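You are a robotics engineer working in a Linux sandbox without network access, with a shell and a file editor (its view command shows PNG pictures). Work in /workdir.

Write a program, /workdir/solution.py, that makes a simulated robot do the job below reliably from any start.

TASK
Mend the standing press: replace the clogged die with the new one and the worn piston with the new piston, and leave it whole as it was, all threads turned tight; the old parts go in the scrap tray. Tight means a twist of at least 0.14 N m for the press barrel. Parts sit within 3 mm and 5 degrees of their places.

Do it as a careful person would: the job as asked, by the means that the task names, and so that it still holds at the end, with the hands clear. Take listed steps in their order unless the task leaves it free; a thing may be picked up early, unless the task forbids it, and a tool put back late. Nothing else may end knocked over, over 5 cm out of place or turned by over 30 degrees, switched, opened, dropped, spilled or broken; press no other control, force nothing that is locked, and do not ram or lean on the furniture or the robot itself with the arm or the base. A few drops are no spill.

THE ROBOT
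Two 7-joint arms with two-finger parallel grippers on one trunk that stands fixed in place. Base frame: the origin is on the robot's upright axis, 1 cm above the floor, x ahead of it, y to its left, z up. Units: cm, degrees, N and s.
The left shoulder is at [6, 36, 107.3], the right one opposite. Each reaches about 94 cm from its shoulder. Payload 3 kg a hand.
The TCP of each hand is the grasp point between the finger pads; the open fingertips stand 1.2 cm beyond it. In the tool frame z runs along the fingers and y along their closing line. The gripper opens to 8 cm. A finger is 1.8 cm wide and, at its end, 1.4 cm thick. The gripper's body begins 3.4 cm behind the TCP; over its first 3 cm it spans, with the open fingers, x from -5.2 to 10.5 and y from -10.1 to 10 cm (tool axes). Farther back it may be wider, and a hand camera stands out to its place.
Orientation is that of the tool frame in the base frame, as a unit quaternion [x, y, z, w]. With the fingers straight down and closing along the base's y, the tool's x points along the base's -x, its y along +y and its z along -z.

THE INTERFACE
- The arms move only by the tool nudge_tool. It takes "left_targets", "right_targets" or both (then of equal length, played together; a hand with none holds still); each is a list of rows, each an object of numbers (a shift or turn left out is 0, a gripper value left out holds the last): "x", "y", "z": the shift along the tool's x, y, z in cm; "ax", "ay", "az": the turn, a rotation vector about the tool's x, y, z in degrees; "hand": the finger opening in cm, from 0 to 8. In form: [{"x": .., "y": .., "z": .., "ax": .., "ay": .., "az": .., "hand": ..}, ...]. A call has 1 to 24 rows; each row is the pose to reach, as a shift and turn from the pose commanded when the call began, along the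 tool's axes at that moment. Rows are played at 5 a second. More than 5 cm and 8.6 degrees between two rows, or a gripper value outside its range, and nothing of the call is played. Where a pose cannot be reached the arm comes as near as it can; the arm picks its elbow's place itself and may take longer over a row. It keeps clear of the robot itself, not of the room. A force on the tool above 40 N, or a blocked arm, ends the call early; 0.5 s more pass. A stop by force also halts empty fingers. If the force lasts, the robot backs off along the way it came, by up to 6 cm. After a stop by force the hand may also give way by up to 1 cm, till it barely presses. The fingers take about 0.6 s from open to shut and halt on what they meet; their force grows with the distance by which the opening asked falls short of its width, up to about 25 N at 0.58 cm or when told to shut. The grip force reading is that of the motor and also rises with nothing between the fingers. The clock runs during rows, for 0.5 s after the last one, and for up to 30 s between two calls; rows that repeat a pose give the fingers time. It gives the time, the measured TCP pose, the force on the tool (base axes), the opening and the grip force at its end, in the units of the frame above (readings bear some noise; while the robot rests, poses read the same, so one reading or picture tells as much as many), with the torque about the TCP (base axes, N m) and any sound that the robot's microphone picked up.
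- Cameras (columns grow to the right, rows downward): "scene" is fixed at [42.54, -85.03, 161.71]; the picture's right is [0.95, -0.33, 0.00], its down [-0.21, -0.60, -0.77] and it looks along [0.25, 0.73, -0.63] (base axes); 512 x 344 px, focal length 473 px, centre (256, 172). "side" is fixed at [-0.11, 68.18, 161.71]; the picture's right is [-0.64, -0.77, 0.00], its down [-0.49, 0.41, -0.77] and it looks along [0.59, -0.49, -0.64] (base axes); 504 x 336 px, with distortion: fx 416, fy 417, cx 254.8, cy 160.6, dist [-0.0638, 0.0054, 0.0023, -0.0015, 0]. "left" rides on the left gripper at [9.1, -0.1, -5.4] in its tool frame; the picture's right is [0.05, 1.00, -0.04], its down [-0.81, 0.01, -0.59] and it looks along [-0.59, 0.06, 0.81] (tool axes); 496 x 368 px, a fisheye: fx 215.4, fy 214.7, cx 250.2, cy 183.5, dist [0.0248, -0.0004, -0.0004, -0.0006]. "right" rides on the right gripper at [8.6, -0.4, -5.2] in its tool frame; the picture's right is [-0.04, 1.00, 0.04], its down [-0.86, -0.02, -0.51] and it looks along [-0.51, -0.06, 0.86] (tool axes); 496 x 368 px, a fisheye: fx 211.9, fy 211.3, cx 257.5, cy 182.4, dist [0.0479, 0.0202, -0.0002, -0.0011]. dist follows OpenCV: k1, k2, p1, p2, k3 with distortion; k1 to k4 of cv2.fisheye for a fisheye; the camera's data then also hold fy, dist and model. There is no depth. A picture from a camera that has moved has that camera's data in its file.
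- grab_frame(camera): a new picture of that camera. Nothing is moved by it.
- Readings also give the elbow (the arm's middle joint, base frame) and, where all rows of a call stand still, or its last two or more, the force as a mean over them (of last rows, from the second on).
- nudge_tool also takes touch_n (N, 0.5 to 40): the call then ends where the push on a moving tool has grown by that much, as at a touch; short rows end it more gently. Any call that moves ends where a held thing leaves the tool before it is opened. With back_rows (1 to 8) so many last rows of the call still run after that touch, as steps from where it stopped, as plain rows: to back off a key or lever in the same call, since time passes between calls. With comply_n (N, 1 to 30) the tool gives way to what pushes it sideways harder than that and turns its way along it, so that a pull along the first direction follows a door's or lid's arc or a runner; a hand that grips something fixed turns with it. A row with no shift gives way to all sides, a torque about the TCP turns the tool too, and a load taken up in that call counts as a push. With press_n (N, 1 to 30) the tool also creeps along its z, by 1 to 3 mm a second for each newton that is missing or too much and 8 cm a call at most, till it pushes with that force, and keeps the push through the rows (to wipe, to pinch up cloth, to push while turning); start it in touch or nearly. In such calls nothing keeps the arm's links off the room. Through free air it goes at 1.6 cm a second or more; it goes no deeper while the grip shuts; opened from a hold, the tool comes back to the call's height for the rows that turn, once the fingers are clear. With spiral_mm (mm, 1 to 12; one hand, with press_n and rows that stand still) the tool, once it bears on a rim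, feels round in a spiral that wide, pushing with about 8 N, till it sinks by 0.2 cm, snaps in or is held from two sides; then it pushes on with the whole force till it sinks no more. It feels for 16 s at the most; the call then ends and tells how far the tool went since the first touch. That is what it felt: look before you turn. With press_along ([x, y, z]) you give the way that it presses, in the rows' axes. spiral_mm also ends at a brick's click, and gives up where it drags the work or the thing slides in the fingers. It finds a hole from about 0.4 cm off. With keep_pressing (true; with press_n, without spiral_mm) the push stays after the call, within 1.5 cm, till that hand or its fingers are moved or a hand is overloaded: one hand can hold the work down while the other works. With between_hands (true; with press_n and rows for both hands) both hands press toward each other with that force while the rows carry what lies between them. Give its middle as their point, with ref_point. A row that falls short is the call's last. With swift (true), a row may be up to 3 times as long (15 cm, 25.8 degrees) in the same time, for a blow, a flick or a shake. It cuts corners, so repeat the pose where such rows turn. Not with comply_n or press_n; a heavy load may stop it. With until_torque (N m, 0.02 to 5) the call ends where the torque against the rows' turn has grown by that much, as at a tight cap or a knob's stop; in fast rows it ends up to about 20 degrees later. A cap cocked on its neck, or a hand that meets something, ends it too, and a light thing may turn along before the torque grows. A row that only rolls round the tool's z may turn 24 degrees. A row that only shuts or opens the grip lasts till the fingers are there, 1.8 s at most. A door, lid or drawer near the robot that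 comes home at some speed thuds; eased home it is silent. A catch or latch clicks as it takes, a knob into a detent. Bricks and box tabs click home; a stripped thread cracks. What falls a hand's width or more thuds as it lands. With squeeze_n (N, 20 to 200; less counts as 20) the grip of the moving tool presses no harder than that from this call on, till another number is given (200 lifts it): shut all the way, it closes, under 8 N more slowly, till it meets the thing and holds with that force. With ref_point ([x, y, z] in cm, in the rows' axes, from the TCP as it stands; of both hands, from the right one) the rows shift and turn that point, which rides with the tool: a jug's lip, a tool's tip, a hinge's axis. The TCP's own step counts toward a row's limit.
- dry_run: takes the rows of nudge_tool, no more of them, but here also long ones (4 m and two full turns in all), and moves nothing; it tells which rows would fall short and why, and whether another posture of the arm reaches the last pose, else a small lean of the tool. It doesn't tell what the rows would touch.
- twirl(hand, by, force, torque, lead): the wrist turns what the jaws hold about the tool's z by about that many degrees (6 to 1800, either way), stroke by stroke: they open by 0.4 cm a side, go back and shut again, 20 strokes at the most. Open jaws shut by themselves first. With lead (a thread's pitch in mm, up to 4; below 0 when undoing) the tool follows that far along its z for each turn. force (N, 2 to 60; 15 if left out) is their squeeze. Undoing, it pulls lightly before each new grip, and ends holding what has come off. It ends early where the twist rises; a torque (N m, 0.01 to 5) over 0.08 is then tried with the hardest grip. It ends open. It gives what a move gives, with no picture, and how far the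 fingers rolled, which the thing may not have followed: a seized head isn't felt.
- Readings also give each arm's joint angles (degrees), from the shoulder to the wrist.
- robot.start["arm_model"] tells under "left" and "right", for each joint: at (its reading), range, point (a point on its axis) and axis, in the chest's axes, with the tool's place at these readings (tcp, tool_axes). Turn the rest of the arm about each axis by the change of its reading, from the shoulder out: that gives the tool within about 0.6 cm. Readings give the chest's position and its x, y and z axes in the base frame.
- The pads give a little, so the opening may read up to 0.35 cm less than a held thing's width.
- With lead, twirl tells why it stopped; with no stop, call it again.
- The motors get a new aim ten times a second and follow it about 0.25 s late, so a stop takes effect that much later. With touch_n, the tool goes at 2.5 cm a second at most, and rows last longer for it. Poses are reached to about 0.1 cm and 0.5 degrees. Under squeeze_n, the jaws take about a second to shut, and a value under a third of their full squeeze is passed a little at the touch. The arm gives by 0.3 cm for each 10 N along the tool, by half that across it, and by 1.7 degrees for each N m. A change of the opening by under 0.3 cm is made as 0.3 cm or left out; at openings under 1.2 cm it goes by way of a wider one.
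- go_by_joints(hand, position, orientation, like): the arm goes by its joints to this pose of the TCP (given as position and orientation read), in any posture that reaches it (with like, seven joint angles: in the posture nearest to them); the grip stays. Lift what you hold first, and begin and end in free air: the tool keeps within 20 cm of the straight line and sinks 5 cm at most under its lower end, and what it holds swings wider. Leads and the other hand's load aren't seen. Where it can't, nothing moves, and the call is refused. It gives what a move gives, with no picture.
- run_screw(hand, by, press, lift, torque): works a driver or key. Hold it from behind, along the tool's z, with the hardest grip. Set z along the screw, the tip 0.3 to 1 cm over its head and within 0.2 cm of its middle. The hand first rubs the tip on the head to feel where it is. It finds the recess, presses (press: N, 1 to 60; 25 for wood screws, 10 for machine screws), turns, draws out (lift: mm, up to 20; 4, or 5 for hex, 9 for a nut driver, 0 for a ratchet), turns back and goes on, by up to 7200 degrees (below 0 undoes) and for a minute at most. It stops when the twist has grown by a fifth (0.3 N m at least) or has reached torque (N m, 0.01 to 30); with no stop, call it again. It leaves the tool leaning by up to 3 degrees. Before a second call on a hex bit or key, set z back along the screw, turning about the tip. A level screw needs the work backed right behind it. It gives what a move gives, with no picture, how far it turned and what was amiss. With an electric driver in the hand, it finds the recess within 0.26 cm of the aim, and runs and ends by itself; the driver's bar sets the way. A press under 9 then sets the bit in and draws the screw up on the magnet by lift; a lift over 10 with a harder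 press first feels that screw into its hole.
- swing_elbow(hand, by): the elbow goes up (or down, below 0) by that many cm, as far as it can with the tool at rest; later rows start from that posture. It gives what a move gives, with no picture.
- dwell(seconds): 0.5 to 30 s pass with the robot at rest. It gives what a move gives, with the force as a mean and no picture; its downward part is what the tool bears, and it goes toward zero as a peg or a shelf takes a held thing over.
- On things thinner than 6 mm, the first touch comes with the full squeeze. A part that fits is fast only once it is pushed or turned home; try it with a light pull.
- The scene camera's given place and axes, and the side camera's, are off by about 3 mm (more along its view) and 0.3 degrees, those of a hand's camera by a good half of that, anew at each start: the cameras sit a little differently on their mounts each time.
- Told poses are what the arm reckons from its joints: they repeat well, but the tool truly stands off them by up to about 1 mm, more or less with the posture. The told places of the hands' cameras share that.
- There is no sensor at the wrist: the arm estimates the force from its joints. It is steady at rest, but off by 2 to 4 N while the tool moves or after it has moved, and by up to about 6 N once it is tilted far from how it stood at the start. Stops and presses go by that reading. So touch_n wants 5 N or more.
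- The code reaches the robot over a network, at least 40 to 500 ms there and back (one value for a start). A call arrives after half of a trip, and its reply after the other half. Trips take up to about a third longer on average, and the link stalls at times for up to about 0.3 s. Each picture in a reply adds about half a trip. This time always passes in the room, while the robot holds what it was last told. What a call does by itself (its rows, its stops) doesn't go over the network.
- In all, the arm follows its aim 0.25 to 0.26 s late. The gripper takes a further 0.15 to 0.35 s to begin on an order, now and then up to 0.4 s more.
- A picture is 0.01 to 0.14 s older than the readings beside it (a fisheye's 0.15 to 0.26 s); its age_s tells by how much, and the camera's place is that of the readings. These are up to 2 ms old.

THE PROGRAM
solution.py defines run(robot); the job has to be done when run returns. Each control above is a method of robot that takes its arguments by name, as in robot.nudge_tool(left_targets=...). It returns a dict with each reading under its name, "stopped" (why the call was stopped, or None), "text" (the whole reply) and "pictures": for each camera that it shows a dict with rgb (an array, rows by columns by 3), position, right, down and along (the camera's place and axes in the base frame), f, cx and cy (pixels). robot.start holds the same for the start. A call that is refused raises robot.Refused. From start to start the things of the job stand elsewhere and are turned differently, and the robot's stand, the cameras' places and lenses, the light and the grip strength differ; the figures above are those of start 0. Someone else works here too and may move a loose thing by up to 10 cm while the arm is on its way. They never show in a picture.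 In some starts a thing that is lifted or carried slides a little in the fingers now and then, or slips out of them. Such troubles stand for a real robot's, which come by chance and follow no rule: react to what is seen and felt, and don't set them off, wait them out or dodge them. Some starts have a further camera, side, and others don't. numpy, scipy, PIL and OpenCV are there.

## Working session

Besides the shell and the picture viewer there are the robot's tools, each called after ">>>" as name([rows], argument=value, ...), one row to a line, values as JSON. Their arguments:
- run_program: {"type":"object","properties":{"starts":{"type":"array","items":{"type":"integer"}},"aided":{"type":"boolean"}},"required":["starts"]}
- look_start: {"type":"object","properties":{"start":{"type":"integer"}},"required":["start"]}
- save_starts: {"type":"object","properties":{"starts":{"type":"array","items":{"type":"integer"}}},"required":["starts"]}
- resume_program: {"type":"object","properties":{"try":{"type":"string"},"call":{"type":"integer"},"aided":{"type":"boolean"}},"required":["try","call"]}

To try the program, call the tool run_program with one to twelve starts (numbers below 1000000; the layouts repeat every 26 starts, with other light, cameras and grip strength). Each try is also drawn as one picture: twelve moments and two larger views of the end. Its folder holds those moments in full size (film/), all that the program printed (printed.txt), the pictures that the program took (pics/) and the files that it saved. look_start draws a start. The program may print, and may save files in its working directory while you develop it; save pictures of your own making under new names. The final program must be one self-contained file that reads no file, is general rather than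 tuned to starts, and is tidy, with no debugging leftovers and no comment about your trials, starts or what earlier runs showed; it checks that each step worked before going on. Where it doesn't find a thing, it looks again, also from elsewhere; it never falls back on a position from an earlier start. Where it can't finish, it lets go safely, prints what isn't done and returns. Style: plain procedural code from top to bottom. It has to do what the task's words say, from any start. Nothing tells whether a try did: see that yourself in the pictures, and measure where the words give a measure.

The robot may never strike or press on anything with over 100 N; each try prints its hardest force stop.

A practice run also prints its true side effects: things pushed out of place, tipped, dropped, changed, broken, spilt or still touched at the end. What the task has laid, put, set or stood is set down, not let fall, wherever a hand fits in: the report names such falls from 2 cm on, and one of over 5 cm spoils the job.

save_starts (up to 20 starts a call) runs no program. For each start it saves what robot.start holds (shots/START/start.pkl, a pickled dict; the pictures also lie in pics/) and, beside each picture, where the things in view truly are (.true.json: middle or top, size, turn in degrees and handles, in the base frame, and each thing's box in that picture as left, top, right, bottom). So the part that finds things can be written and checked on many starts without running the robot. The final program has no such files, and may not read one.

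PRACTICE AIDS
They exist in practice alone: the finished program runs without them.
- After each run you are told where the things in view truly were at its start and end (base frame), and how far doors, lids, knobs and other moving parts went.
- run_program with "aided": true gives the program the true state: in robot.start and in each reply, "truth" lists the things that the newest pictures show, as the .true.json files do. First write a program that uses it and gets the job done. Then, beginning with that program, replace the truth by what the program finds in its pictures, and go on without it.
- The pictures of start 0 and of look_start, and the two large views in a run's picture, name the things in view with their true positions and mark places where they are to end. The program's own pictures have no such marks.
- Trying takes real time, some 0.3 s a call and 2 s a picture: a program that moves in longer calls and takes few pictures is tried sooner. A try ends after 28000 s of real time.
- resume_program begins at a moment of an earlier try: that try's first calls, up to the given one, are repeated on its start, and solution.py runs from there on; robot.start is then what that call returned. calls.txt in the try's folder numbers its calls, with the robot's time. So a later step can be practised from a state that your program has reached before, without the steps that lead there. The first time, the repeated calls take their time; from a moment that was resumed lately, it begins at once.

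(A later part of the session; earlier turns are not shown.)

```bash
cd /workdir && ls -la . src dev && wc -l src/*.py && cat src/a_motion.py src/b_vision.py
```

```text
.:
total 52
drwxr-xr-x  9 agent agent 4096 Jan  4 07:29 .
drwxr-xr-x 22 root  root  4096 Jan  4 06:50 ..
-rw-r--r--  1 agent agent  211 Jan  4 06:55 crop.py
drwxr-xr-x  2 agent agent 4096 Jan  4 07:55 dev
-rw-r--r--  1 agent agent  434 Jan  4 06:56 mont.py
drwxr-xr-x  2 agent agent 4096 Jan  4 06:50 pics
drwxr-xr-x 35 agent agent 4096 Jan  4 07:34 runs
drwxr-xr-x 28 agent agent 4096 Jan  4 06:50 shots
-rw-r--r--  1 agent agent 7680 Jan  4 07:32 solution.py
drwxr-xr-x  2 agent agent 4096 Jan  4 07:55 src
drwxr-xr-x  3 agent agent 4096 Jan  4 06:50 start0
drwxr-xr-x  2 agent agent 4096 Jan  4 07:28 v

dev:
total 14776
drwxr-xr-x 2 agent agent   4096 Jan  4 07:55 .
drwxr-xr-x 9 agent agent   4096 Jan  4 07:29 ..
-rw-r--r-- 1 agent agent   2223 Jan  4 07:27 armchk.py
-rw-r--r-- 1 agent agent 622836 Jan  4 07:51 cell26.pkl
-rw-r--r-- 1 agent agent 623529 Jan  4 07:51 cell27.pkl
-rw-r--r-- 1 agent agent 623399 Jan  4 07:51 cell28.pkl
-rw-r--r-- 1 agent agent 623399 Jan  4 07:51 cell29.pkl
-rw-r--r-- 1 agent agent 623523 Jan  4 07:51 cell30.pkl
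-rw-r--r-- 1 agent agent 623233 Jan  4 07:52 cell31.pkl
-rw-r--r-- 1 agent agent 623402 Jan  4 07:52 cell32.pkl
-rw-r--r-- 1 agent agent 623279 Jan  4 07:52 cell33.pkl
-rw-r--r-- 1 agent agent 623404 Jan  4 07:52 cell34.pkl
-rw-r--r-- 1 agent agent 623531 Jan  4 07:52 cell35.pkl
-rw-r--r-- 1 agent agent 623285 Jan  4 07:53 cell36.pkl
-rw-r--r-- 1 agent agent 623162 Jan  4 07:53 cell37.pkl
-rw-r--r-- 1 agent agent 623517 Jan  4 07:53 cell38.pkl
-rw-r--r-- 1 agent agent 623404 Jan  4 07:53 cell39.pkl
-rw-r--r-- 1 agent agent 623523 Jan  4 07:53 cell41.pkl
-rw-r--r-- 1 agent agent 623403 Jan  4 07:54 cell42.pkl
-rw-r--r-- 1 agent agent 623404 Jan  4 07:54 cell43.pkl
-rw-r--r-- 1 agent agent 623399 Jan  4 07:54 cell44.pkl
-rw-r--r-- 1 agent agent 623529 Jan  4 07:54 cell45.pkl
-rw-r--r-- 1 agent agent 623408 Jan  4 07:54 cell46.pkl
-rw-r--r-- 1 agent agent 623407 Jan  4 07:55 cell47.pkl
-rw-r--r-- 1 agent agent 622985 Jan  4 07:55 cell48.pkl
-rw-r--r-- 1 agent agent 623534 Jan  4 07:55 cell49.pkl
-rw-r--r-- 1 agent agent 623280 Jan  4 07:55 cell51.pkl
-rw-r--r-- 1 agent agent   2022 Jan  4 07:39 col.py
-rw-r--r-- 1 agent agent    879 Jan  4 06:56 e1.py
-rw-r--r-- 1 agent agent   1906 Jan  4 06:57 e2.py
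-rw-r--r-- 1 agent agent    658 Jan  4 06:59 e3.py
-rw-r--r-- 1 agent agent   1390 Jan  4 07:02 e4.py
-rw-r--r-- 1 agent agent   1849 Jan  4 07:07 e5.py
-rw-r--r-- 1 agent agent   2954 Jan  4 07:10 e6.py
-rw-r--r-- 1 agent agent   1676 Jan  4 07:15 e7.py
-rw-r--r-- 1 agent agent   1667 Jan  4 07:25 e8.py
-rw-r--r-- 1 agent agent   1422 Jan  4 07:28 lay.py
-rw-r--r-- 1 agent agent   4014 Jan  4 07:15 lib0.py
-rw-r--r-- 1 agent agent    462 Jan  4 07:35 logs.py
-rw-r--r-- 1 agent agent   2444 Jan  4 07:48 off.py
-rw-r--r-- 1 agent agent   1320 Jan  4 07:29 s1.py
-rw-r--r-- 1 agent agent   1237 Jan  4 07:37 shape.py
-rw-r--r-- 1 agent agent   1804 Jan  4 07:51 t_parts.py
-rw-r--r-- 1 agent agent   1919 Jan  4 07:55 t_plan.py
-rw-r--r-- 1 agent agent    754 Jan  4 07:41 t_press.py
-rw-r--r-- 1 agent agent   1345 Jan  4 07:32 wrap.py

src:
total 64
drwxr-xr-x 2 agent agent  4096 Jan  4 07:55 .
drwxr-xr-x 9 agent agent  4096 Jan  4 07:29 ..
-rw-r--r-- 1 agent agent  5015 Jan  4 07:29 a_motion.py
-rw-r--r-- 1 agent agent  8970 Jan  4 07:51 b_vision.py
-rw-r--r-- 1 agent agent  5119 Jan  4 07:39 c_fit.py
-rw-r--r-- 1 agent agent 14429 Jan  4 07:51 d_find.py
-rw-r--r-- 1 agent agent 11559 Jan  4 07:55 e_plan.py
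  145 src/a_motion.py
  189 src/b_vision.py
   94 src/c_fit.py
  267 src/d_find.py
  206 src/e_plan.py
  901 total
"""Mend the standing press: a new die and a new piston go in, the old ones go in the scrap tray.

Lengths are in cm and angles in degrees. Every thing is a few boxes and cylinders whose edges are
fitted to the hand cameras' pictures; every fit of one part in another is checked by touch.
"""
from types import SimpleNamespace

import cv2
import numpy as np
from scipy import ndimage
from scipy.spatial.transform import Rotation

UP = np.array([0.0, 0.0, 1.0])
SHOULDER = {"left": np.array([6.0, 36.0, 107.3]), "right": np.array([6.0, -36.0, 107.3])}
SIDE = {"left": 1.0, "right": -1.0}
FINGERTIP = 1.22

cell = SimpleNamespace()


class Stuck(Exception):
    """A step of the job cannot be done."""


# ---------------------------------------------------------------- geometry

def unit(v):
    return v / (np.linalg.norm(v, axis=-1, keepdims=True) + 1e-12)


def length(v):
    return np.linalg.norm(v, axis=-1)


def wrap(angle, low=-180.0):
    return (angle - low) % 360.0 + low


def turn(vector):
    return Rotation.from_rotvec(np.array(vector, float), degrees=True).as_matrix()


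def turn_vector(axes):
    return Rotation.from_matrix(axes).as_rotvec(degrees=True)


def swing(a, b):
    """The rotation vector that takes direction a to direction b the short way."""
    normal = np.cross(a, b)
    return unit(normal) * np.degrees(np.arctan2(length(normal), a @ b))


def heading(yaw):
    return np.array([np.cos(np.radians(yaw)), np.sin(np.radians(yaw)), 0.0])


def bearing(v):
    return np.degrees(np.arctan2(v[..., 1], v[..., 0]))


def at_height(point, z):
    return np.array([point[0], point[1], z])


def facing(yaw, lean=(0.0, 0.0, 0.0)):
    """Tool axes with the fingers down and the camera looking along yaw, then tipped by lean."""
    return turn(lean) @ turn(UP * yaw) @ np.diag([-1.0, 1.0, -1.0])


def yaw_and_lean(hand, point, axes):
    """The inverse of facing, with the yaw counted within the wrist's range."""
    lean = swing(-UP, axes[:, 2])
    outward = bearing(point - SHOULDER[hand])
    yaw = bearing(-(turn(-lean) @ axes)[:, 0])
    return outward + SIDE[hand] * wrap(SIDE[hand] * (yaw - outward), -225.0), lean


# ---------------------------------------------------------------- arm motion

def tool(hand):
    """The measured place and axes of a hand's TCP."""
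    axes = Rotation.from_quat(cell.reading[hand + "_orientation"]).as_matrix()
    return np.array(cell.reading[hand + "_position"], float), axes


def opening(hand):
    return cell.reading[hand + "_gripper_width"]


def play(hand, poses, width=None, **options):
    """Play base-frame poses as one call and keep track of the commanded pose. Gives the stop."""
    start, start_axes = cell.aim[hand]
    rows = []
    for point, axes in poses:
        numbers = np.r_[(point - start) @ start_axes, turn_vector(start_axes.T @ axes)]
        rows.append(dict(zip(("x", "y", "z", "ax", "ay", "az"), numbers.round(4).tolist())))
        if width is not None:
            rows[-1]["hand"] = float(width)
    cell.reading = cell.robot.nudge_tool(**{hand + "_targets": rows}, **options)
    point, axes = tool(hand)
    miss, twist = poses[-1][0] - point, turn_vector(poses[-1][1] @ axes.T)
    if cell.reading["stopped"] or length(miss) > 0.25 or length(twist) > 1.2:
        cell.aim[hand] = point, axes
    else:
        cell.aim[hand] = point + 0.5 * miss, turn(0.5 * twist) @ axes
    return cell.reading["stopped"]


def line(hand, start, end, step, spin=7.0):
    """Poses from one pose to another, turning the way the wrist can."""
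    yaw_a, lean_a = yaw_and_lean(hand, *start)
    yaw_b, lean_b = yaw_and_lean(hand, *end)
    angle = np.hypot(yaw_b - yaw_a, 1.3 * length(lean_b - lean_a))
    count = int(max(1, np.ceil(length(end[0] - start[0]) / step), np.ceil(angle / spin)))
    return [(start[0] + t * (end[0] - start[0]),
             facing(yaw_a + t * (yaw_b - yaw_a), lean_a + t * (lean_b - lean_a)))
            for t in np.arange(1, count + 1) / count]


def move(hand, point, axes=None, step=3.0, **options):
    """Go straight to a pose. Gives None on arrival, else why the tool stopped."""
    axes = cell.aim[hand][1] if axes is None else axes
    while True:
        poses = line(hand, cell.aim[hand], (point, axes), step)
        stop = play(hand, poses[:24], **options)
        if not stop and length(tool(hand)[0] - poses[:24][-1][0]) > 1.0:
            stop = "the arm fell short"
        if stop or len(poses) <= 24:
            return stop


def settle(hand, point, axes, within=0.035):
    """Trim the pose until the readings agree with it."""
    for _ in range(5):
        here, here_axes = tool(hand)
        if length(here - point) < within and length(turn_vector(axes @ here_axes.T)) < 6 * within:
            return
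        play(hand, [(point, axes)])


def grip(hand, width):
    """Drive the fingers to an opening and give the opening that they reach."""
    cell.reading = cell.robot.nudge_tool(**{hand + "_targets": [{"hand": float(width)}] * 2})
    return opening(hand)


# ---------------------------------------------------------------- shapes of the things

def box(x, y, z):
    spans = np.array([s if np.ndim(s) else (-s, s) for s in (x, y, z)], float)
    return "box", spans.mean(1), (spans[:, 1] - spans[:, 0]) / 2


def cylinder(radius, z, x=0.0, kind="cylinder"):
    return kind, np.array([x, 0.0, sum(z) / 2]), np.array([radius, radius, (z[1] - z[0]) / 2])


def hole(radius, z, x=0.0):
    return cylinder(radius, (z, z), x, "hole")


# Proportions of a press whose bar is 27 long; the true size is measured.
ROD_X, ROD_TOP, NECK_TOP = 11.5, 15.4, 5.45
SHAPES = {
    "stand": [box(13.5, 3.0, (3.0, 4.6)), box((-13, -10), 4.5, (0, 3.0)),
              box((10, 13), 4.5, (0, 3.0)), cylinder(1.87, (4.6, NECK_TOP)),
              cylinder(0.39, (4.6, ROD_TOP), -ROD_X), cylinder(0.39, (4.6, ROD_TOP), ROD_X)],
    "bar": [box(13.5, 1.5, 0.7), hole(0.49, 0.7, -ROD_X), hole(0.49, 0.7, ROD_X)],
    "barrel": [cylinder(2.22, (-3.4, -1.2)), cylinder(1.53, (-1.2, 3.4)), hole(1.3, 3.4)],
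    "piston": [cylinder(1.19, (-3.5, 2.15)), cylinder(1.5, (2.15, 3.5))],
    "die": [cylinder(1.5, (-0.7, 0.7))],
    "block": [box(7.0, 4.0, (0, 1.2)), cylinder(1.88, (1.2, 2.8), 3.5), hole(1.27, 2.8, 3.5)],
}


def thing(shape, point, axes=np.eye(3)):
    return dict(solids=SHAPES[shape], shape=shape, point=np.array(point, float), axes=axes, scale=cell.scale)


def to_base(item, points):
    return item["point"] + (np.asarray(points) * item["scale"]) @ item["axes"].T


def to_own(item, points):
    return (points - item["point"]) @ item["axes"] / item["scale"]


def hand_solids(width):
    """The fingers and the front of the gripper's body, in tool axes."""
    solids = [box(2.2, 10.1, (-10.0, -3.4))]
    for side in (-1, 1):
        for inner, outer, z in ((0.0, 1.45, (0.0, FINGERTIP)), (0.0, 2.3, (-1.5, 0.0)), (0.3, 3.2, (-3.4, -1.5))):
            solids.append(box(1.0, sorted((side * (width / 2 + inner), side * (width / 2 + outer))), z))
    return solids


def screened(item, eye, points, skin=0.03):
    """Which points have a solid of the item between them and the eye."""
    start = to_own(item, eye)
    rays = to_own(item, points) - start + 1e-9
    found = np.zeros(len(points), bool)
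    for kind, middle, half in item["solids"]:
        if kind == "hole":
            continue
        origin, half = start - middle, half - skin
        planes = np.stack([(-half - origin) / rays, (half - origin) / rays])
        enter, leave = planes.min(0), planes.max(0)
        if kind == "cylinder":
            square = (rays[:, :2] ** 2).sum(1)
            nearest = -(rays[:, :2] @ origin[:2]) / square
            chord = np.sqrt(np.maximum(nearest ** 2 - (origin[:2] @ origin[:2] - half[0] ** 2) / square, 0))
            enter[:, 0], leave[:, 0] = nearest - chord, nearest + chord
        found |= np.maximum(enter.max(1), 0) < np.minimum(leave.min(1), 1)
    return found


def outline(item, eye, spacing):
    """Points and directions along the item's edges as seen from the eye, in its own axes."""
    eye = to_own(item, eye)
    points, directions, segments = [], [], []
    for kind, middle, half in item["solids"]:
        if kind == "box":
            for k in range(3):
                for signs in ((0, 1, 1), (0, 1, -1), (0, -1, 1), (0, -1, -1)):
                    segments.append((middle + half * np.roll(signs, k), half * np.eye(3)[k]))
            continue
        angles = np.linspace(0, 2 * np.pi, max(10, int(12 * half[0] / spacing)), endpoint=False)
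        ring = np.stack([np.cos(angles), np.sin(angles), 0 * angles], 1)
        for end in {-half[2], half[2]}:
            points.append(middle + half[0] * ring + end * UP)
            directions.append(np.cross(UP, ring))
        spread = np.degrees(np.arccos(min(1.0, half[0] / length((eye - middle)[:2]))))
        if kind == "cylinder" and spread > 20:
            for side in (-1, 1):
                segments.append((middle + half[0] * heading(bearing(eye - middle) + side * spread), half * UP))
    for middle, half in segments:
        count = max(2, int(2 * length(half) / spacing))
        points.append(middle + np.outer((np.arange(count) + 0.5) / count * 2 - 1, half))
        directions.append(np.tile(unit(half), (count, 1)))
    return np.vstack(points), np.vstack(directions)


# ---------------------------------------------------------------- pictures

def camera(view):
    """The place and axes of a view's camera, with the correction found for its bracket."""
    trim = cell.trim[view["hand"]]
    return view["eye"] + view["tool"][1] @ trim[:3], view["axes"] @ turn(trim[3:])


def project(view, points):
    eye, axes = camera(view)
    local = (points - eye) @ axes
    off_axis = length(local[..., :2]) + 1e-9
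    angle = np.minimum(np.arctan2(off_axis, local[..., 2]), 1.5)
    bent = angle * np.polyval(np.r_[view["dist"][::-1], 1.0], angle ** 2)
    return local[..., :2] * (bent / off_axis)[..., None] * view["focal"] + view["centre"]


def sample(image, pixels):
    flat = pixels.reshape(-1, 2).astype(np.float32)
    grid = np.resize(flat, (len(flat) // 1000 + 1, 1000, 2))
    values = cv2.remap(image, grid, None, cv2.INTER_LINEAR).reshape((-1,) + image.shape[2:])
    return values[:len(flat)].reshape(pixels.shape[:-1] + image.shape[2:])


def ramp(values, zero, one):
    return np.clip((values - zero) / (one - zero), 0, 1)


def covered(view, item):
    """The pixels that an item covers."""
    mask = np.zeros(view["rgb"].shape[:2], np.uint8)
    for kind, middle, half in item["solids"]:
        # The lens bends long boxes, so they are drawn piece by piece.
        way = np.eye(3)[half.argmax()]
        count = int(np.ceil(half.max() / 2)) if kind == "box" else 1
        piece = half * (1 - way + way / count)
        for k in range(1 - count, count, 2):
            solid = kind, middle + k * way * piece, piece
            pixels = project(view, to_base(item, outline(dict(item, solids=[solid]), view["eye"], 0.4)[0]))
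            cv2.fillConvexPoly(mask, cv2.convexHull(pixels.round().astype(np.int32)), 1)
    return mask > 0


def make_view(hand, picture):
    """A hand camera's picture with its geometry. The white gripper in it tells the colour cast."""
    point, axes = tool(hand)
    view = dict(hand=hand, tool=(point, axes), eye=np.array(picture["position"], float),
                axes=np.stack([picture[k] for k in ("right", "down", "along")], 1), dist=np.array(picture["dist"]),
                focal=np.array([picture["f"], picture["fy"]]), centre=np.array([picture["cx"], picture["cy"]]),
                rgb=picture["rgb"].astype(np.float32))
    rows, columns = np.indices(view["rgb"].shape[:2])
    lens = np.hypot(columns - picture["cx"], rows - picture["cy"]) < 0.48 * rows.shape[1]
    gripper = dict(point=point, axes=axes, scale=1.0, solids=hand_solids(opening(hand)))
    view["clear"] = ndimage.binary_erosion(lens & ~covered(view, gripper), iterations=3).astype(np.float32)
    body = lens & covered(view, dict(gripper, solids=[box(1.2, 6.0, (-7.0, -3.9))]))
    logs = np.log(cv2.GaussianBlur(view["rgb"], (0, 0), 0.8) + 4)
    view.update(red=logs[..., 0] - logs[..., 1], blue=logs[..., 2] - logs[..., 1], light=logs.mean(2))
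    if body.any() and len(cell.casts[hand]) < 10:
        cell.casts[hand].append([np.median(view["red"][body]), np.median(view["blue"][body])])
    return view


def look(hand):
    """A fresh view, taken once the lagging camera has caught up with the arm."""
    cell.reading = cell.robot.dwell(seconds=0.5)
    return make_view(hand, cell.robot.grab_frame(camera=hand)["pictures"][hand])


def colour_map(view, colour):
    """How well each pixel has one of the colours of the job's things (0 to 1)."""
    cast = np.mean(cell.casts[view["hand"]], 0).tolist()
    red, blue, light = view["red"] - cast[0], view["blue"] - cast[1], view["light"]
    glare = ramp(light, 5.33, 5.43)
    warm, purple = red - blue, red + blue
    table = ramp(warm, -0.17, -0.3) * ramp(blue, -0.2, -0.08) * (1 - glare)
    if colour == "table":
        return table
    if colour == "wood":
        return ramp(red, 0.12, 0.22) * ramp(blue, -0.65, -0.45)
    if colour == "red":
        return ramp(red, 0.2, 0.3) * ramp(purple, 0.08, 0.22)
    if colour == "tan":
        return ramp(warm, 0.02, 0.12) * ramp(red, 0.3, 0.2) * ramp(blue, -0.45, -0.3)
    if colour == "pink":
        return ramp(purple, 0.08, 0.2) * ramp(blue, -0.06, 0.03) * ramp(red, 0.0, 0.1)
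    light = light - np.average(light, weights=table * view["clear"] + 1e-6)
    if colour == "brass":
        brass = ramp(purple, -0.15, -0.35) * ramp(red, -0.3, -0.15)
        return np.maximum(brass, glare * ndimage.maximum_filter(brass, 25))
    if colour == "white":
        return ramp(np.abs(warm + 0.04), 0.24, 0.14) * ramp(np.abs(purple), 0.22, 0.12) * ramp(light, -0.8, -0.4)
    return ramp(ndimage.minimum_filter(light, 3), -0.3, -0.65) * ramp(warm, -0.2, -0.05) * ramp(red, 0.3, 0.18)
```

```bash
cd /workdir && cat src/c_fit.py src/d_find.py
```

```text
# ---------------------------------------------------------------- fitting shapes to edges

OPPONENT = np.array([[0.4, 0.9, 0.45], [0.4, -0.9, 0.45], [0.2, 0.0, -0.9]], np.float32)


def seen_edges(view, items, others, spacing):
    """The items' edge points that a view shows: owner, own place, pixel and normal in the picture."""
    eye = camera(view)[0]
    outlines = [outline(item, eye, spacing) for item in items]
    owner = np.concatenate([np.full(len(points), k) for k, (points, _) in enumerate(outlines)])
    points = np.vstack([to_base(item, points) for item, (points, _) in zip(items, outlines)])
    ahead = np.vstack([to_base(item, points + 0.01 * ways) for item, (points, ways) in zip(items, outlines)])
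    pixels = project(view, points)
    normals = unit(project(view, ahead) - pixels)[:, ::-1] * [1, -1]
    keep = sample(view["clear"], pixels) > 0.9
    for item in [*items, *others]:
        keep[keep] = ~screened(item, eye, points[keep])
    return owner[keep], np.vstack([points for points, _ in outlines])[keep], pixels[keep], normals[keep]


def nearest_edges(view, pixels, normals, reach):
    """How far along each normal the picture's best edge lies, and how distinct it is (0 to 1)."""
    steps = np.arange(-reach - 2, reach + 2.1, 0.5)
    grid = pixels[:, None] + steps[:, None] * normals[:, None]
    along = (normals[:, ::-1] * [1, -1])[:, None]
    colours = sum(sample(view["rgb"], grid + k * along) for k in (-1, 0, 1)) @ OPPONENT / 3
    slope = length(ndimage.gaussian_filter1d(colours, 1.5, axis=1, order=1, mode="nearest"))
    slope *= 2 / (colours[..., 0].mean(1, keepdims=True) + 40)
    peaks = (slope >= np.roll(slope, 1, 1)) & (slope >= np.roll(slope, -1, 1)) & (np.abs(steps) <= reach)
    best = (np.sqrt(slope) * peaks * np.exp(-0.7 * (steps / reach) ** 2)).argmax(1)
    before, top, after = (slope[np.arange(len(best)), best + k] for k in (-1, 0, 1))
    offsets = steps[best] + np.clip(0.25 * (after - before) / (2 * top - before - after + 1e-9), -0.25, 0.25)
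    return offsets, ramp(top, 0.02, 0.09) * peaks.any(1)


def crowded(pixels, normals):
    """Which edge points run so close beside another edge that blur merges the two."""
    gaps = pixels[None] - pixels[:, None]
    across = np.abs((gaps * normals[:, None]).sum(2))
    return ((across > 0.6) & (across < 3.5) & (length(gaps) < 5) & (np.abs(normals @ normals.T) > 0.97)).any(1)


def fit(build, spread, views, others=(), reaches=(5, 3, 2, 2), spacing=0.3, trim_spread=()):
    """Adjust the numbers of build(numbers), a list of items, till their edges lie on the pictures'.

    spread says how far each number may be expected to lie from zero. With trim_spread the place of
    the camera on its bracket is corrected too. Gives the items and the share of edges that match.
    """
    count, hand = len(spread), views[0]["hand"]
    spread, trim = np.r_[spread, trim_spread], cell.trim[hand]
    numbers, share = np.zeros(len(spread)), 0.0

    def adopt(trial):
        if trim_spread:
            cell.trim[hand] = trim + trial[count:]
        return build(trial[:count])

    def misses(trial):
        items, rows = adopt(trial), []
        for view, owner, own, targets, normals, _ in matches:
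            points = np.vstack([to_base(item, own[owner == k]) for k, item in enumerate(items)])
            rows.append(((project(view, points) - targets) * normals).sum(1))
        return np.concatenate(rows)

    for reach in reaches:
        matches = []
        for view in views:
            owner, own, pixels, normals = seen_edges(view, adopt(numbers), others, spacing)
            if len(owner) > 3:
                offsets, weights = nearest_edges(view, pixels, normals, reach)
                weights = np.stack([weights, np.where(crowded(pixels, normals), 0.15, 1.0)], 1)
                matches.append((view, owner, own, pixels + offsets[:, None] * normals, normals, weights))
        if not matches:
            return adopt(numbers), 0.0
        distinct, alone = np.vstack([match[-1] for match in matches]).T
        errors = misses(numbers)
        slopes = np.stack([(misses(numbers + 1e-3 * step) - errors) / 1e-3 for step in np.diag(spread)], 1)
        change = np.zeros(len(spread))
        for _ in range(4):
            weights = distinct * alone / (1 + ((errors + slopes @ change) / (0.25 * reach)) ** 2) ** 2
            change = -np.linalg.solve(slopes.T @ (slopes * weights[:, None]) + np.eye(len(spread)),
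                                      slopes.T @ (weights * errors) + numbers / spread)
        numbers += change * spread
        share = np.average(np.sqrt(distinct) * np.exp(-(errors + slopes @ change) ** 2 / 2), weights=alone)
    return adopt(numbers), share


def shifted(items, shift, rotation=(0.0, 0.0, 0.0), growth=0.0):
    """The items moved, turned and scaled as one body about the first one's origin."""
    pivot, axes = items[0]["point"], turn(rotation)
    return [dict(item, point=pivot + shift + axes @ (item["point"] - pivot) * (1 + growth),
                 axes=axes @ item["axes"], scale=item["scale"] * (1 + growth)) for item in items]


# ---------------------------------------------------------------- finding things

PARTS = {"bar": ("bar", "red"), "barrel": ("barrel", "brass"), "block": ("block", "tan"),
         "stand": ("stand", "wood"),
         "worn piston": ("piston", "pink"), "new piston": ("piston", "white"),
         "clogged die": ("die", "dark"), "new die": ("die", "brass")}
SEAT_HEIGHT = {"die": 5.75, "barrel": 8.05, "piston": 9.95, "bar": 14.15}
MAP_CORNER, MAP_STEP, MAP_SIZE = np.array([30.0, -70.0]), 0.5, (180, 310)


def map_points(z):
    """The middles of the cells of the map of the work place, at one height."""
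    return np.dstack([np.dstack(np.indices(MAP_SIZE)) * MAP_STEP + MAP_CORNER, np.full(MAP_SIZE, z)])


def map_value(grid, points):
    cells = np.clip(np.round((points[..., :2] - MAP_CORNER) / MAP_STEP), 0, np.subtract(MAP_SIZE, 1)).astype(int)
    return grid[cells[..., 0], cells[..., 1]]


def seen_at(views, images, points, others=(), doubt=0.3):
    """The mean of per-view images at points in the room, over the views that show each point."""
    total, count = np.zeros(points.shape[:-1]), np.full(points.shape[:-1], doubt)
    for view, image in zip(views, images):
        pixels = project(view, points)
        shown = sample(view["clear"], pixels) > 0.5
        for item in others:
            shown[shown] = ~screened(item, camera(view)[0], points[shown], -0.15)
        total += shown * sample(image, pixels)
        count += shown
    return total / count


def seat(name, stand=None):
    """A part as it sits in the whole press."""
    stand, shape = stand or cell.things["stand"], PARTS[name][0]
    return dict(stand, solids=SHAPES[shape], shape=shape, point=to_base(stand, UP * SEAT_HEIGHT[shape]))


def whole_press(stand):
    return [stand, seat("bar", stand), seat("barrel", stand), seat("worn piston", stand)]


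def strongest(scores, count, apart):
    """The indices of the highest peaks of an array."""
    peaks = np.argwhere((scores == ndimage.maximum_filter(scores, apart)) & (scores > 0))
    return [tuple(peak) for peak in peaks[np.argsort(-scores[tuple(peaks.T)])[:count]]]


def find_press(views):
    """The whole press, from its bar and bench as two wooden strips one above the other."""
    woods = [colour_map(view, "wood") for view in views]
    tables, yaws = np.arange(66.0, 83.0, 2.0), np.arange(0, 180, 6)
    layers = [seen_at(views, woods, map_points(z)) for z in np.arange(tables[0] + 4, tables[-1] + 15, 2.0)]
    offsets = (np.dstack([*np.indices((71, 71)), np.full((71, 71), 35)]) - 35) * MAP_STEP
    scores = np.zeros((len(tables), len(yaws)) + MAP_SIZE, np.float32)
    for k, yaw in enumerate(yaws):
        along, across = np.abs(offsets @ heading(yaw)), np.abs(offsets @ heading(yaw + 90))
        kernels = []
        for half in (3.0, 1.5):
            inside = (along < 13) & (across < half)
            around = (along < 16.5) & (across < half + 3) & ~inside
            kernels.append(inside / inside.sum() - 0.8 * around / around.sum())
        for j in range(len(tables)):
            scores[j, k] = np.minimum(cv2.filter2D(layers[j], -1, kernels[0]), cv2.filter2D(layers[j + 5], -1, kernels[1]))
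    fits = []
    for j, k, row, column in strongest(scores, 5, (1, 5, 9, 9)):
        guess = whole_press(thing("stand", map_points(tables[j])[row, column], turn(UP * yaws[k])))
        fits.append(fit(lambda n: shifted(guess, n[:3], UP * n[3], n[4]), [2, 2, 2, 5, 0.04], views,
                        reaches=(9, 7, 5, 4, 3, 2), spacing=0.8))
    items, share = max(fits, key=lambda found: found[1], default=(None, 0))
    return items[0] if share > 0.4 else None


def lowest(item):
    """The height of the item's lowest point."""
    return to_base(item, outline(item, item["point"] + [50, 0, 0], 0.4)[0])[:, 2].min()


def attitudes(shape):
    """The ways in which a loose thing of this shape may lie."""
    if shape in ("bar", "stand", "block"):
        return [turn(UP * yaw) for yaw in (range(0, 360, 15) if shape == "block" else range(0, 180, 6))]
    tips, step = ((0, 35, 90), 60) if shape == "die" else ((0, 90, 180), 20)
    return [turn(UP * yaw) @ turn([0, tip, 0]) for tip in tips for yaw in range(0, 360 if tip % 180 else 1, step)]


def tilt(item):
    return length(swing(UP, item["axes"][:, 2]))


def rest(name, item, match, views):
    """Prefer a pose in which the part stands flat on something, if the pictures bear it out."""
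    axis = item["axes"][:, 2] * (-1 if item["shape"] == "die" and tilt(item) > 90 else 1)
    if item["shape"] == "bar":
        level = turn(UP * bearing(item["axes"][:, 0]))
    else:
        item = dict(item, axes=turn(UP * bearing(axis)) @ turn([0, length(swing(UP, axis)), 0]))
        level = turn([0, 0 if axis[2] > 0 else 180, 0])
    choices = [(item, match - 0.05)]
    if abs(axis[2]) > 0.7:
        flat = dict(item, axes=level)
        floors = [cell.table] + [to_base(other, solid[1] + solid[2] * UP)[2] for other in other_things(name)
                                 for solid in other["solids"] if distance(dict(other, solids=[solid]),
                                                                          at_height(item["point"], lowest(flat))[None]) < 1.5]
        for floor in floors:
            if abs(floor - lowest(flat)) < 1.5:
                guess = dict(flat, point=flat["point"] + UP * (floor - lowest(flat)))
                choices.append(judge(name, guess, views, [0.5, 0.5, 1e-4, 1e-4, 1e-4, 3]))
    return max(choices, key=lambda pair: pair[1])


def overlap(item, places, views, colours, others=()):
    """How well the item's silhouette, put at each of the places, covers its colour and no more."""
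    shared, joint = np.zeros(len(places)), np.full(len(places), 0.1)
    for view, colour in zip(views, colours):
        inside = covered(view, item)
        if inside.sum() < 20:
            continue
        band = int(2 + 0.2 * np.sqrt(inside.sum()))
        around = cv2.dilate(inside.astype(np.uint8), np.ones((2 * band + 1,) * 2)) > inside
        left, top, width, height = cv2.boundingRect((inside | around).astype(np.uint8))
        window = np.s_[top:top + height, left:left + width]
        corners = project(view, places) - project(view, item["point"]) + [left, top]
        low = np.floor(np.clip(corners.min(0), -200, 500))
        size = tuple((np.clip(corners.max(0) - low, 0, 500) + [width + 2, height + 2]).astype(int).tolist())
        known, mine = (cv2.warpAffine(image, np.c_[np.eye(2), -low], size) for image in colour)
        hit, due, spill = (sample(cv2.matchTemplate(image, mask[window].astype(np.float32), cv2.TM_CCORR), corners - low)
                           for image, mask in ((mine, inside), (known, inside), (mine, around)))
        shared += hit / inside.sum()
        joint += (due + spill) / inside.sum()
    return shared / joint


def colour_evidence(name, views, point):
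    """For each view, the pixels that can tell of a part near the point, and those with its colour."""
    evidence = []
    for view in views:
        known = view["clear"].copy()
        eye = camera(view)[0]
        across = turn(swing(UP, unit(point - eye)))[:, :2].T
        disc = point + np.mgrid[-6:6.1:0.25, -6:6.1:0.25].reshape(2, -1).T @ across
        blocked = np.zeros(len(disc), bool)
        for item in other_things(name):
            blocked |= screened(item, eye, disc + 2.0 * unit(eye - disc))
        for pixel in project(view, disc[blocked]).round().astype(int).tolist():
            cv2.circle(known, pixel, int(1 + 45 / length(point - eye)), 0, -1)
        evidence.append((known, known * colour_map(view, PARTS[name][1]).astype(np.float32)))
    return evidence


def other_things(*names):
    return [item for name, item in cell.things.items() if name not in names]


def judge(name, item, views, spread, reaches=(5, 3, 2)):
    """Refine a guess at a part's pose. Gives the part and how well it matches (0 to 1)."""
    (item,), share = fit(lambda n: shifted([item], n[:3], n[3:]), spread, views, other_things(name), reaches)
    cover = overlap(item, item["point"][None], views, colour_evidence(name, views, item["point"]))[0]
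    return item, np.sqrt(max(0.0, share * cover))


def locate(name, views, near, radius):
    """Search views from several places for a loose part, however it lies. Gives it and its match."""
    shape, colour = PARTS[name]
    grounded = shape in ("block", "stand")
    heights = {"block": [0.6], "stand": [4.0]}.get(shape, np.arange(0.7, 9.0))
    cells = np.stack([map_points(cell.table + z) for z in heights])
    inside = (length((cells - near)[..., :2]) < radius) & cell.in_reach
    for other in other_things(name, "stand", "tray", "block", "bar"):
        inside[inside] = (distance(other, cells[inside]) > 0.8) | grounded
    scores = np.zeros(inside.shape)
    scores[inside] = seen_at(views, [colour_map(view, colour) for view in views], cells[inside], other_things(name), 0.6)
    blur = 4.0 if grounded else 1.5
    scores = ndimage.gaussian_filter(scores, (0.5, blur, blur)) - 0.8 * ndimage.gaussian_filter(scores, (0, 4 * blur, 4 * blur))
    guesses = []
    for peak in strongest(scores - 0.1, 4, (7, 9, 9)):
        evidence = colour_evidence(name, views, cells[peak])
        span = {"bar": 12.0, "stand": 12.0, "block": 5.0}.get(shape, 2.5)
        steps = np.mgrid[-span:span + 0.1:0.33, -span:span + 0.1:0.33, -3:3.1:0.33].reshape(3, -1).T
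        for axes in attitudes(shape):
            item = thing(shape, cells[peak], axes)
            if grounded or lowest(item) < cell.table:
                item["point"][2] += cell.table - lowest(item)
            gaps = lowest(item) + steps[:, 2] - cell.table
            places = item["point"] + steps[(gaps > -0.2) & (gaps < (0.2 if grounded else 9))]
            covers = overlap(item, places, views, evidence)
            guesses.append((covers.max(), dict(item, point=places[covers.argmax()])))
    guesses.sort(key=lambda guess: -guess[0])
    spread = [1, 1, 1e-4, 1e-4, 1e-4, 10] if grounded else [1, 1, 1, 10, 10, 10]
    found = [judge(name, item, views, spread) for cover, item in guesses[:6] if cover > 0.7 * guesses[0][0]]
    if not grounded:
        found = [rest(name, item, match, views) for item, match in found]
    return max(found, key=lambda pair: pair[1], default=(None, 0.0))


def distance(item, points):
    """The signed distance of points from the item's solids."""
    own, gaps = to_own(item, points), [np.full(points.shape[:-1], 99.0)]
    for kind, middle, half in item["solids"]:
        if kind != "hole":
            over = np.abs(own - middle) - half
            if kind == "cylinder":
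                over = np.stack([length((own - middle)[..., :2]) - half[0], over[..., 2]], -1)
            gaps.append(length(np.maximum(over, 0)) + np.minimum(over.max(-1), 0))
    return np.min(gaps, 0) * item["scale"]


def find_tray(views):
    """The scrap tray, from its four dark walls round a floor of the table's colour, or None."""
    rim = 2.9
    cells = map_points(cell.table + 0.75 * rim)
    tables = [colour_map(view, "table") for view in views]
    walls = [table * ramp(cv2.morphologyEx(view["light"], cv2.MORPH_BLACKHAT, np.ones((35, 35))), 0.05, 0.45)
             for view, table in zip(views, tables)]
    press = [cell.things[name] for name in ("stand", "bar")]
    dark = ndimage.maximum_filter(seen_at(views, walls, cells, press), 2)
    floor = ramp(ndimage.uniform_filter(seen_at(views, tables, cells, press, 0.01), 20), 0.5, 0.75)
    halves, best = np.arange(10, 19), (0.13, None)
    for yaw in range(0, 90, 3):
        sides = []
        for way in (heading(yaw)[:2], heading(yaw + 90)[:2]):
            offsets = np.dstack(np.indices((25, 25))) - 12
            across, along = np.abs(offsets @ way), np.abs(offsets @ [way[1], -way[0]])
            core, flank = ramp(across, 1.2, 0.2) * (along < 9), ramp(np.abs(across - 4), 1.5, 0.5) * (along < 9)
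            lines = cv2.filter2D(dark, -1, core / core.sum() - 0.7 * flank / flank.sum())
            sides.append(np.array([np.minimum(*(cv2.warpAffine(lines, np.c_[np.eye(2), k * way[::-1]], MAP_SIZE[::-1])
                                                for k in (-half, half))) for half in halves]))
        first, second = (side.max(0) for side in sides)
        scores = floor * (np.minimum(first, second) + (first + second) / 2) / 2
        peak = np.unravel_index(scores.argmax(), MAP_SIZE)
        if scores[peak] > best[0]:
            x, y = (halves[side[:, peak[0], peak[1]].argmax()] * MAP_STEP for side in sides)
            solids = [box(x, y, (0, 0.5))] + [box((k * x - 0.5, k * x + 0.5), y, (0, rim)) for k in (-1, 1)] \
                + [box(x, (k * y - 0.5, k * y + 0.5), (0, rim)) for k in (-1, 1)]
            best = scores[peak], dict(solids=solids, shape="tray", point=at_height(cells[peak], cell.table),
                                      axes=turn(UP * yaw), scale=1.0, score=scores[peak])
    return best[1]


def map_clutter(views):
    """Chart the bare table, and how high the things that the job doesn't name may stand on it."""
    tables, plain = [], []
    for view in views:
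        tables.append(ndimage.minimum_filter(colour_map(view, "table"), 3))
        detail = np.abs(cv2.GaussianBlur(view["light"], (0, 0), 0.7) - cv2.GaussianBlur(view["light"], (0, 0), 2.5))
        plain.append(tables[-1] * ramp(ndimage.maximum_filter(detail, 3), 0.07, 0.035))
    cells = map_points(cell.table)
    known = np.zeros(MAP_SIZE, bool)
    for item in cell.things.values():
        for z in (0.5, 2.0, 4.0, 6.5):
            known |= distance(item, cells + z * UP) < 1.2
    cell.bare = (seen_at(views, plain, cells, other_things()) > 0.55) | known
    patches, _ = ndimage.label(ndimage.binary_opening(cell.bare, iterations=2))
    main = np.argwhere(patches == map_value(patches, cell.things["stand"]["point"]))[:, ::-1]
    top = cv2.fillConvexPoly(np.zeros(MAP_SIZE, np.uint8), cv2.convexHull(main.astype(np.int32)), 1) > 0
    cell.bare &= top
    cell.top = np.maximum.accumulate(top, 0)
    hidden = cell.top & ~cell.bare
    cell.clutter = 2.2 * hidden
    for z in range(2, 30):
        hidden[hidden] = seen_at(views, tables, cells[hidden] + z * UP) < 0.05
        cell.clutter[hidden] = z + 1
    reach = np.min([length((cells - shoulder)[..., :2]) for shoulder in SHOULDER.values()], 0)
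    cell.in_reach = cell.top & (reach < 93) & (ndimage.minimum_filter(cell.clutter, 5) < 14)
```

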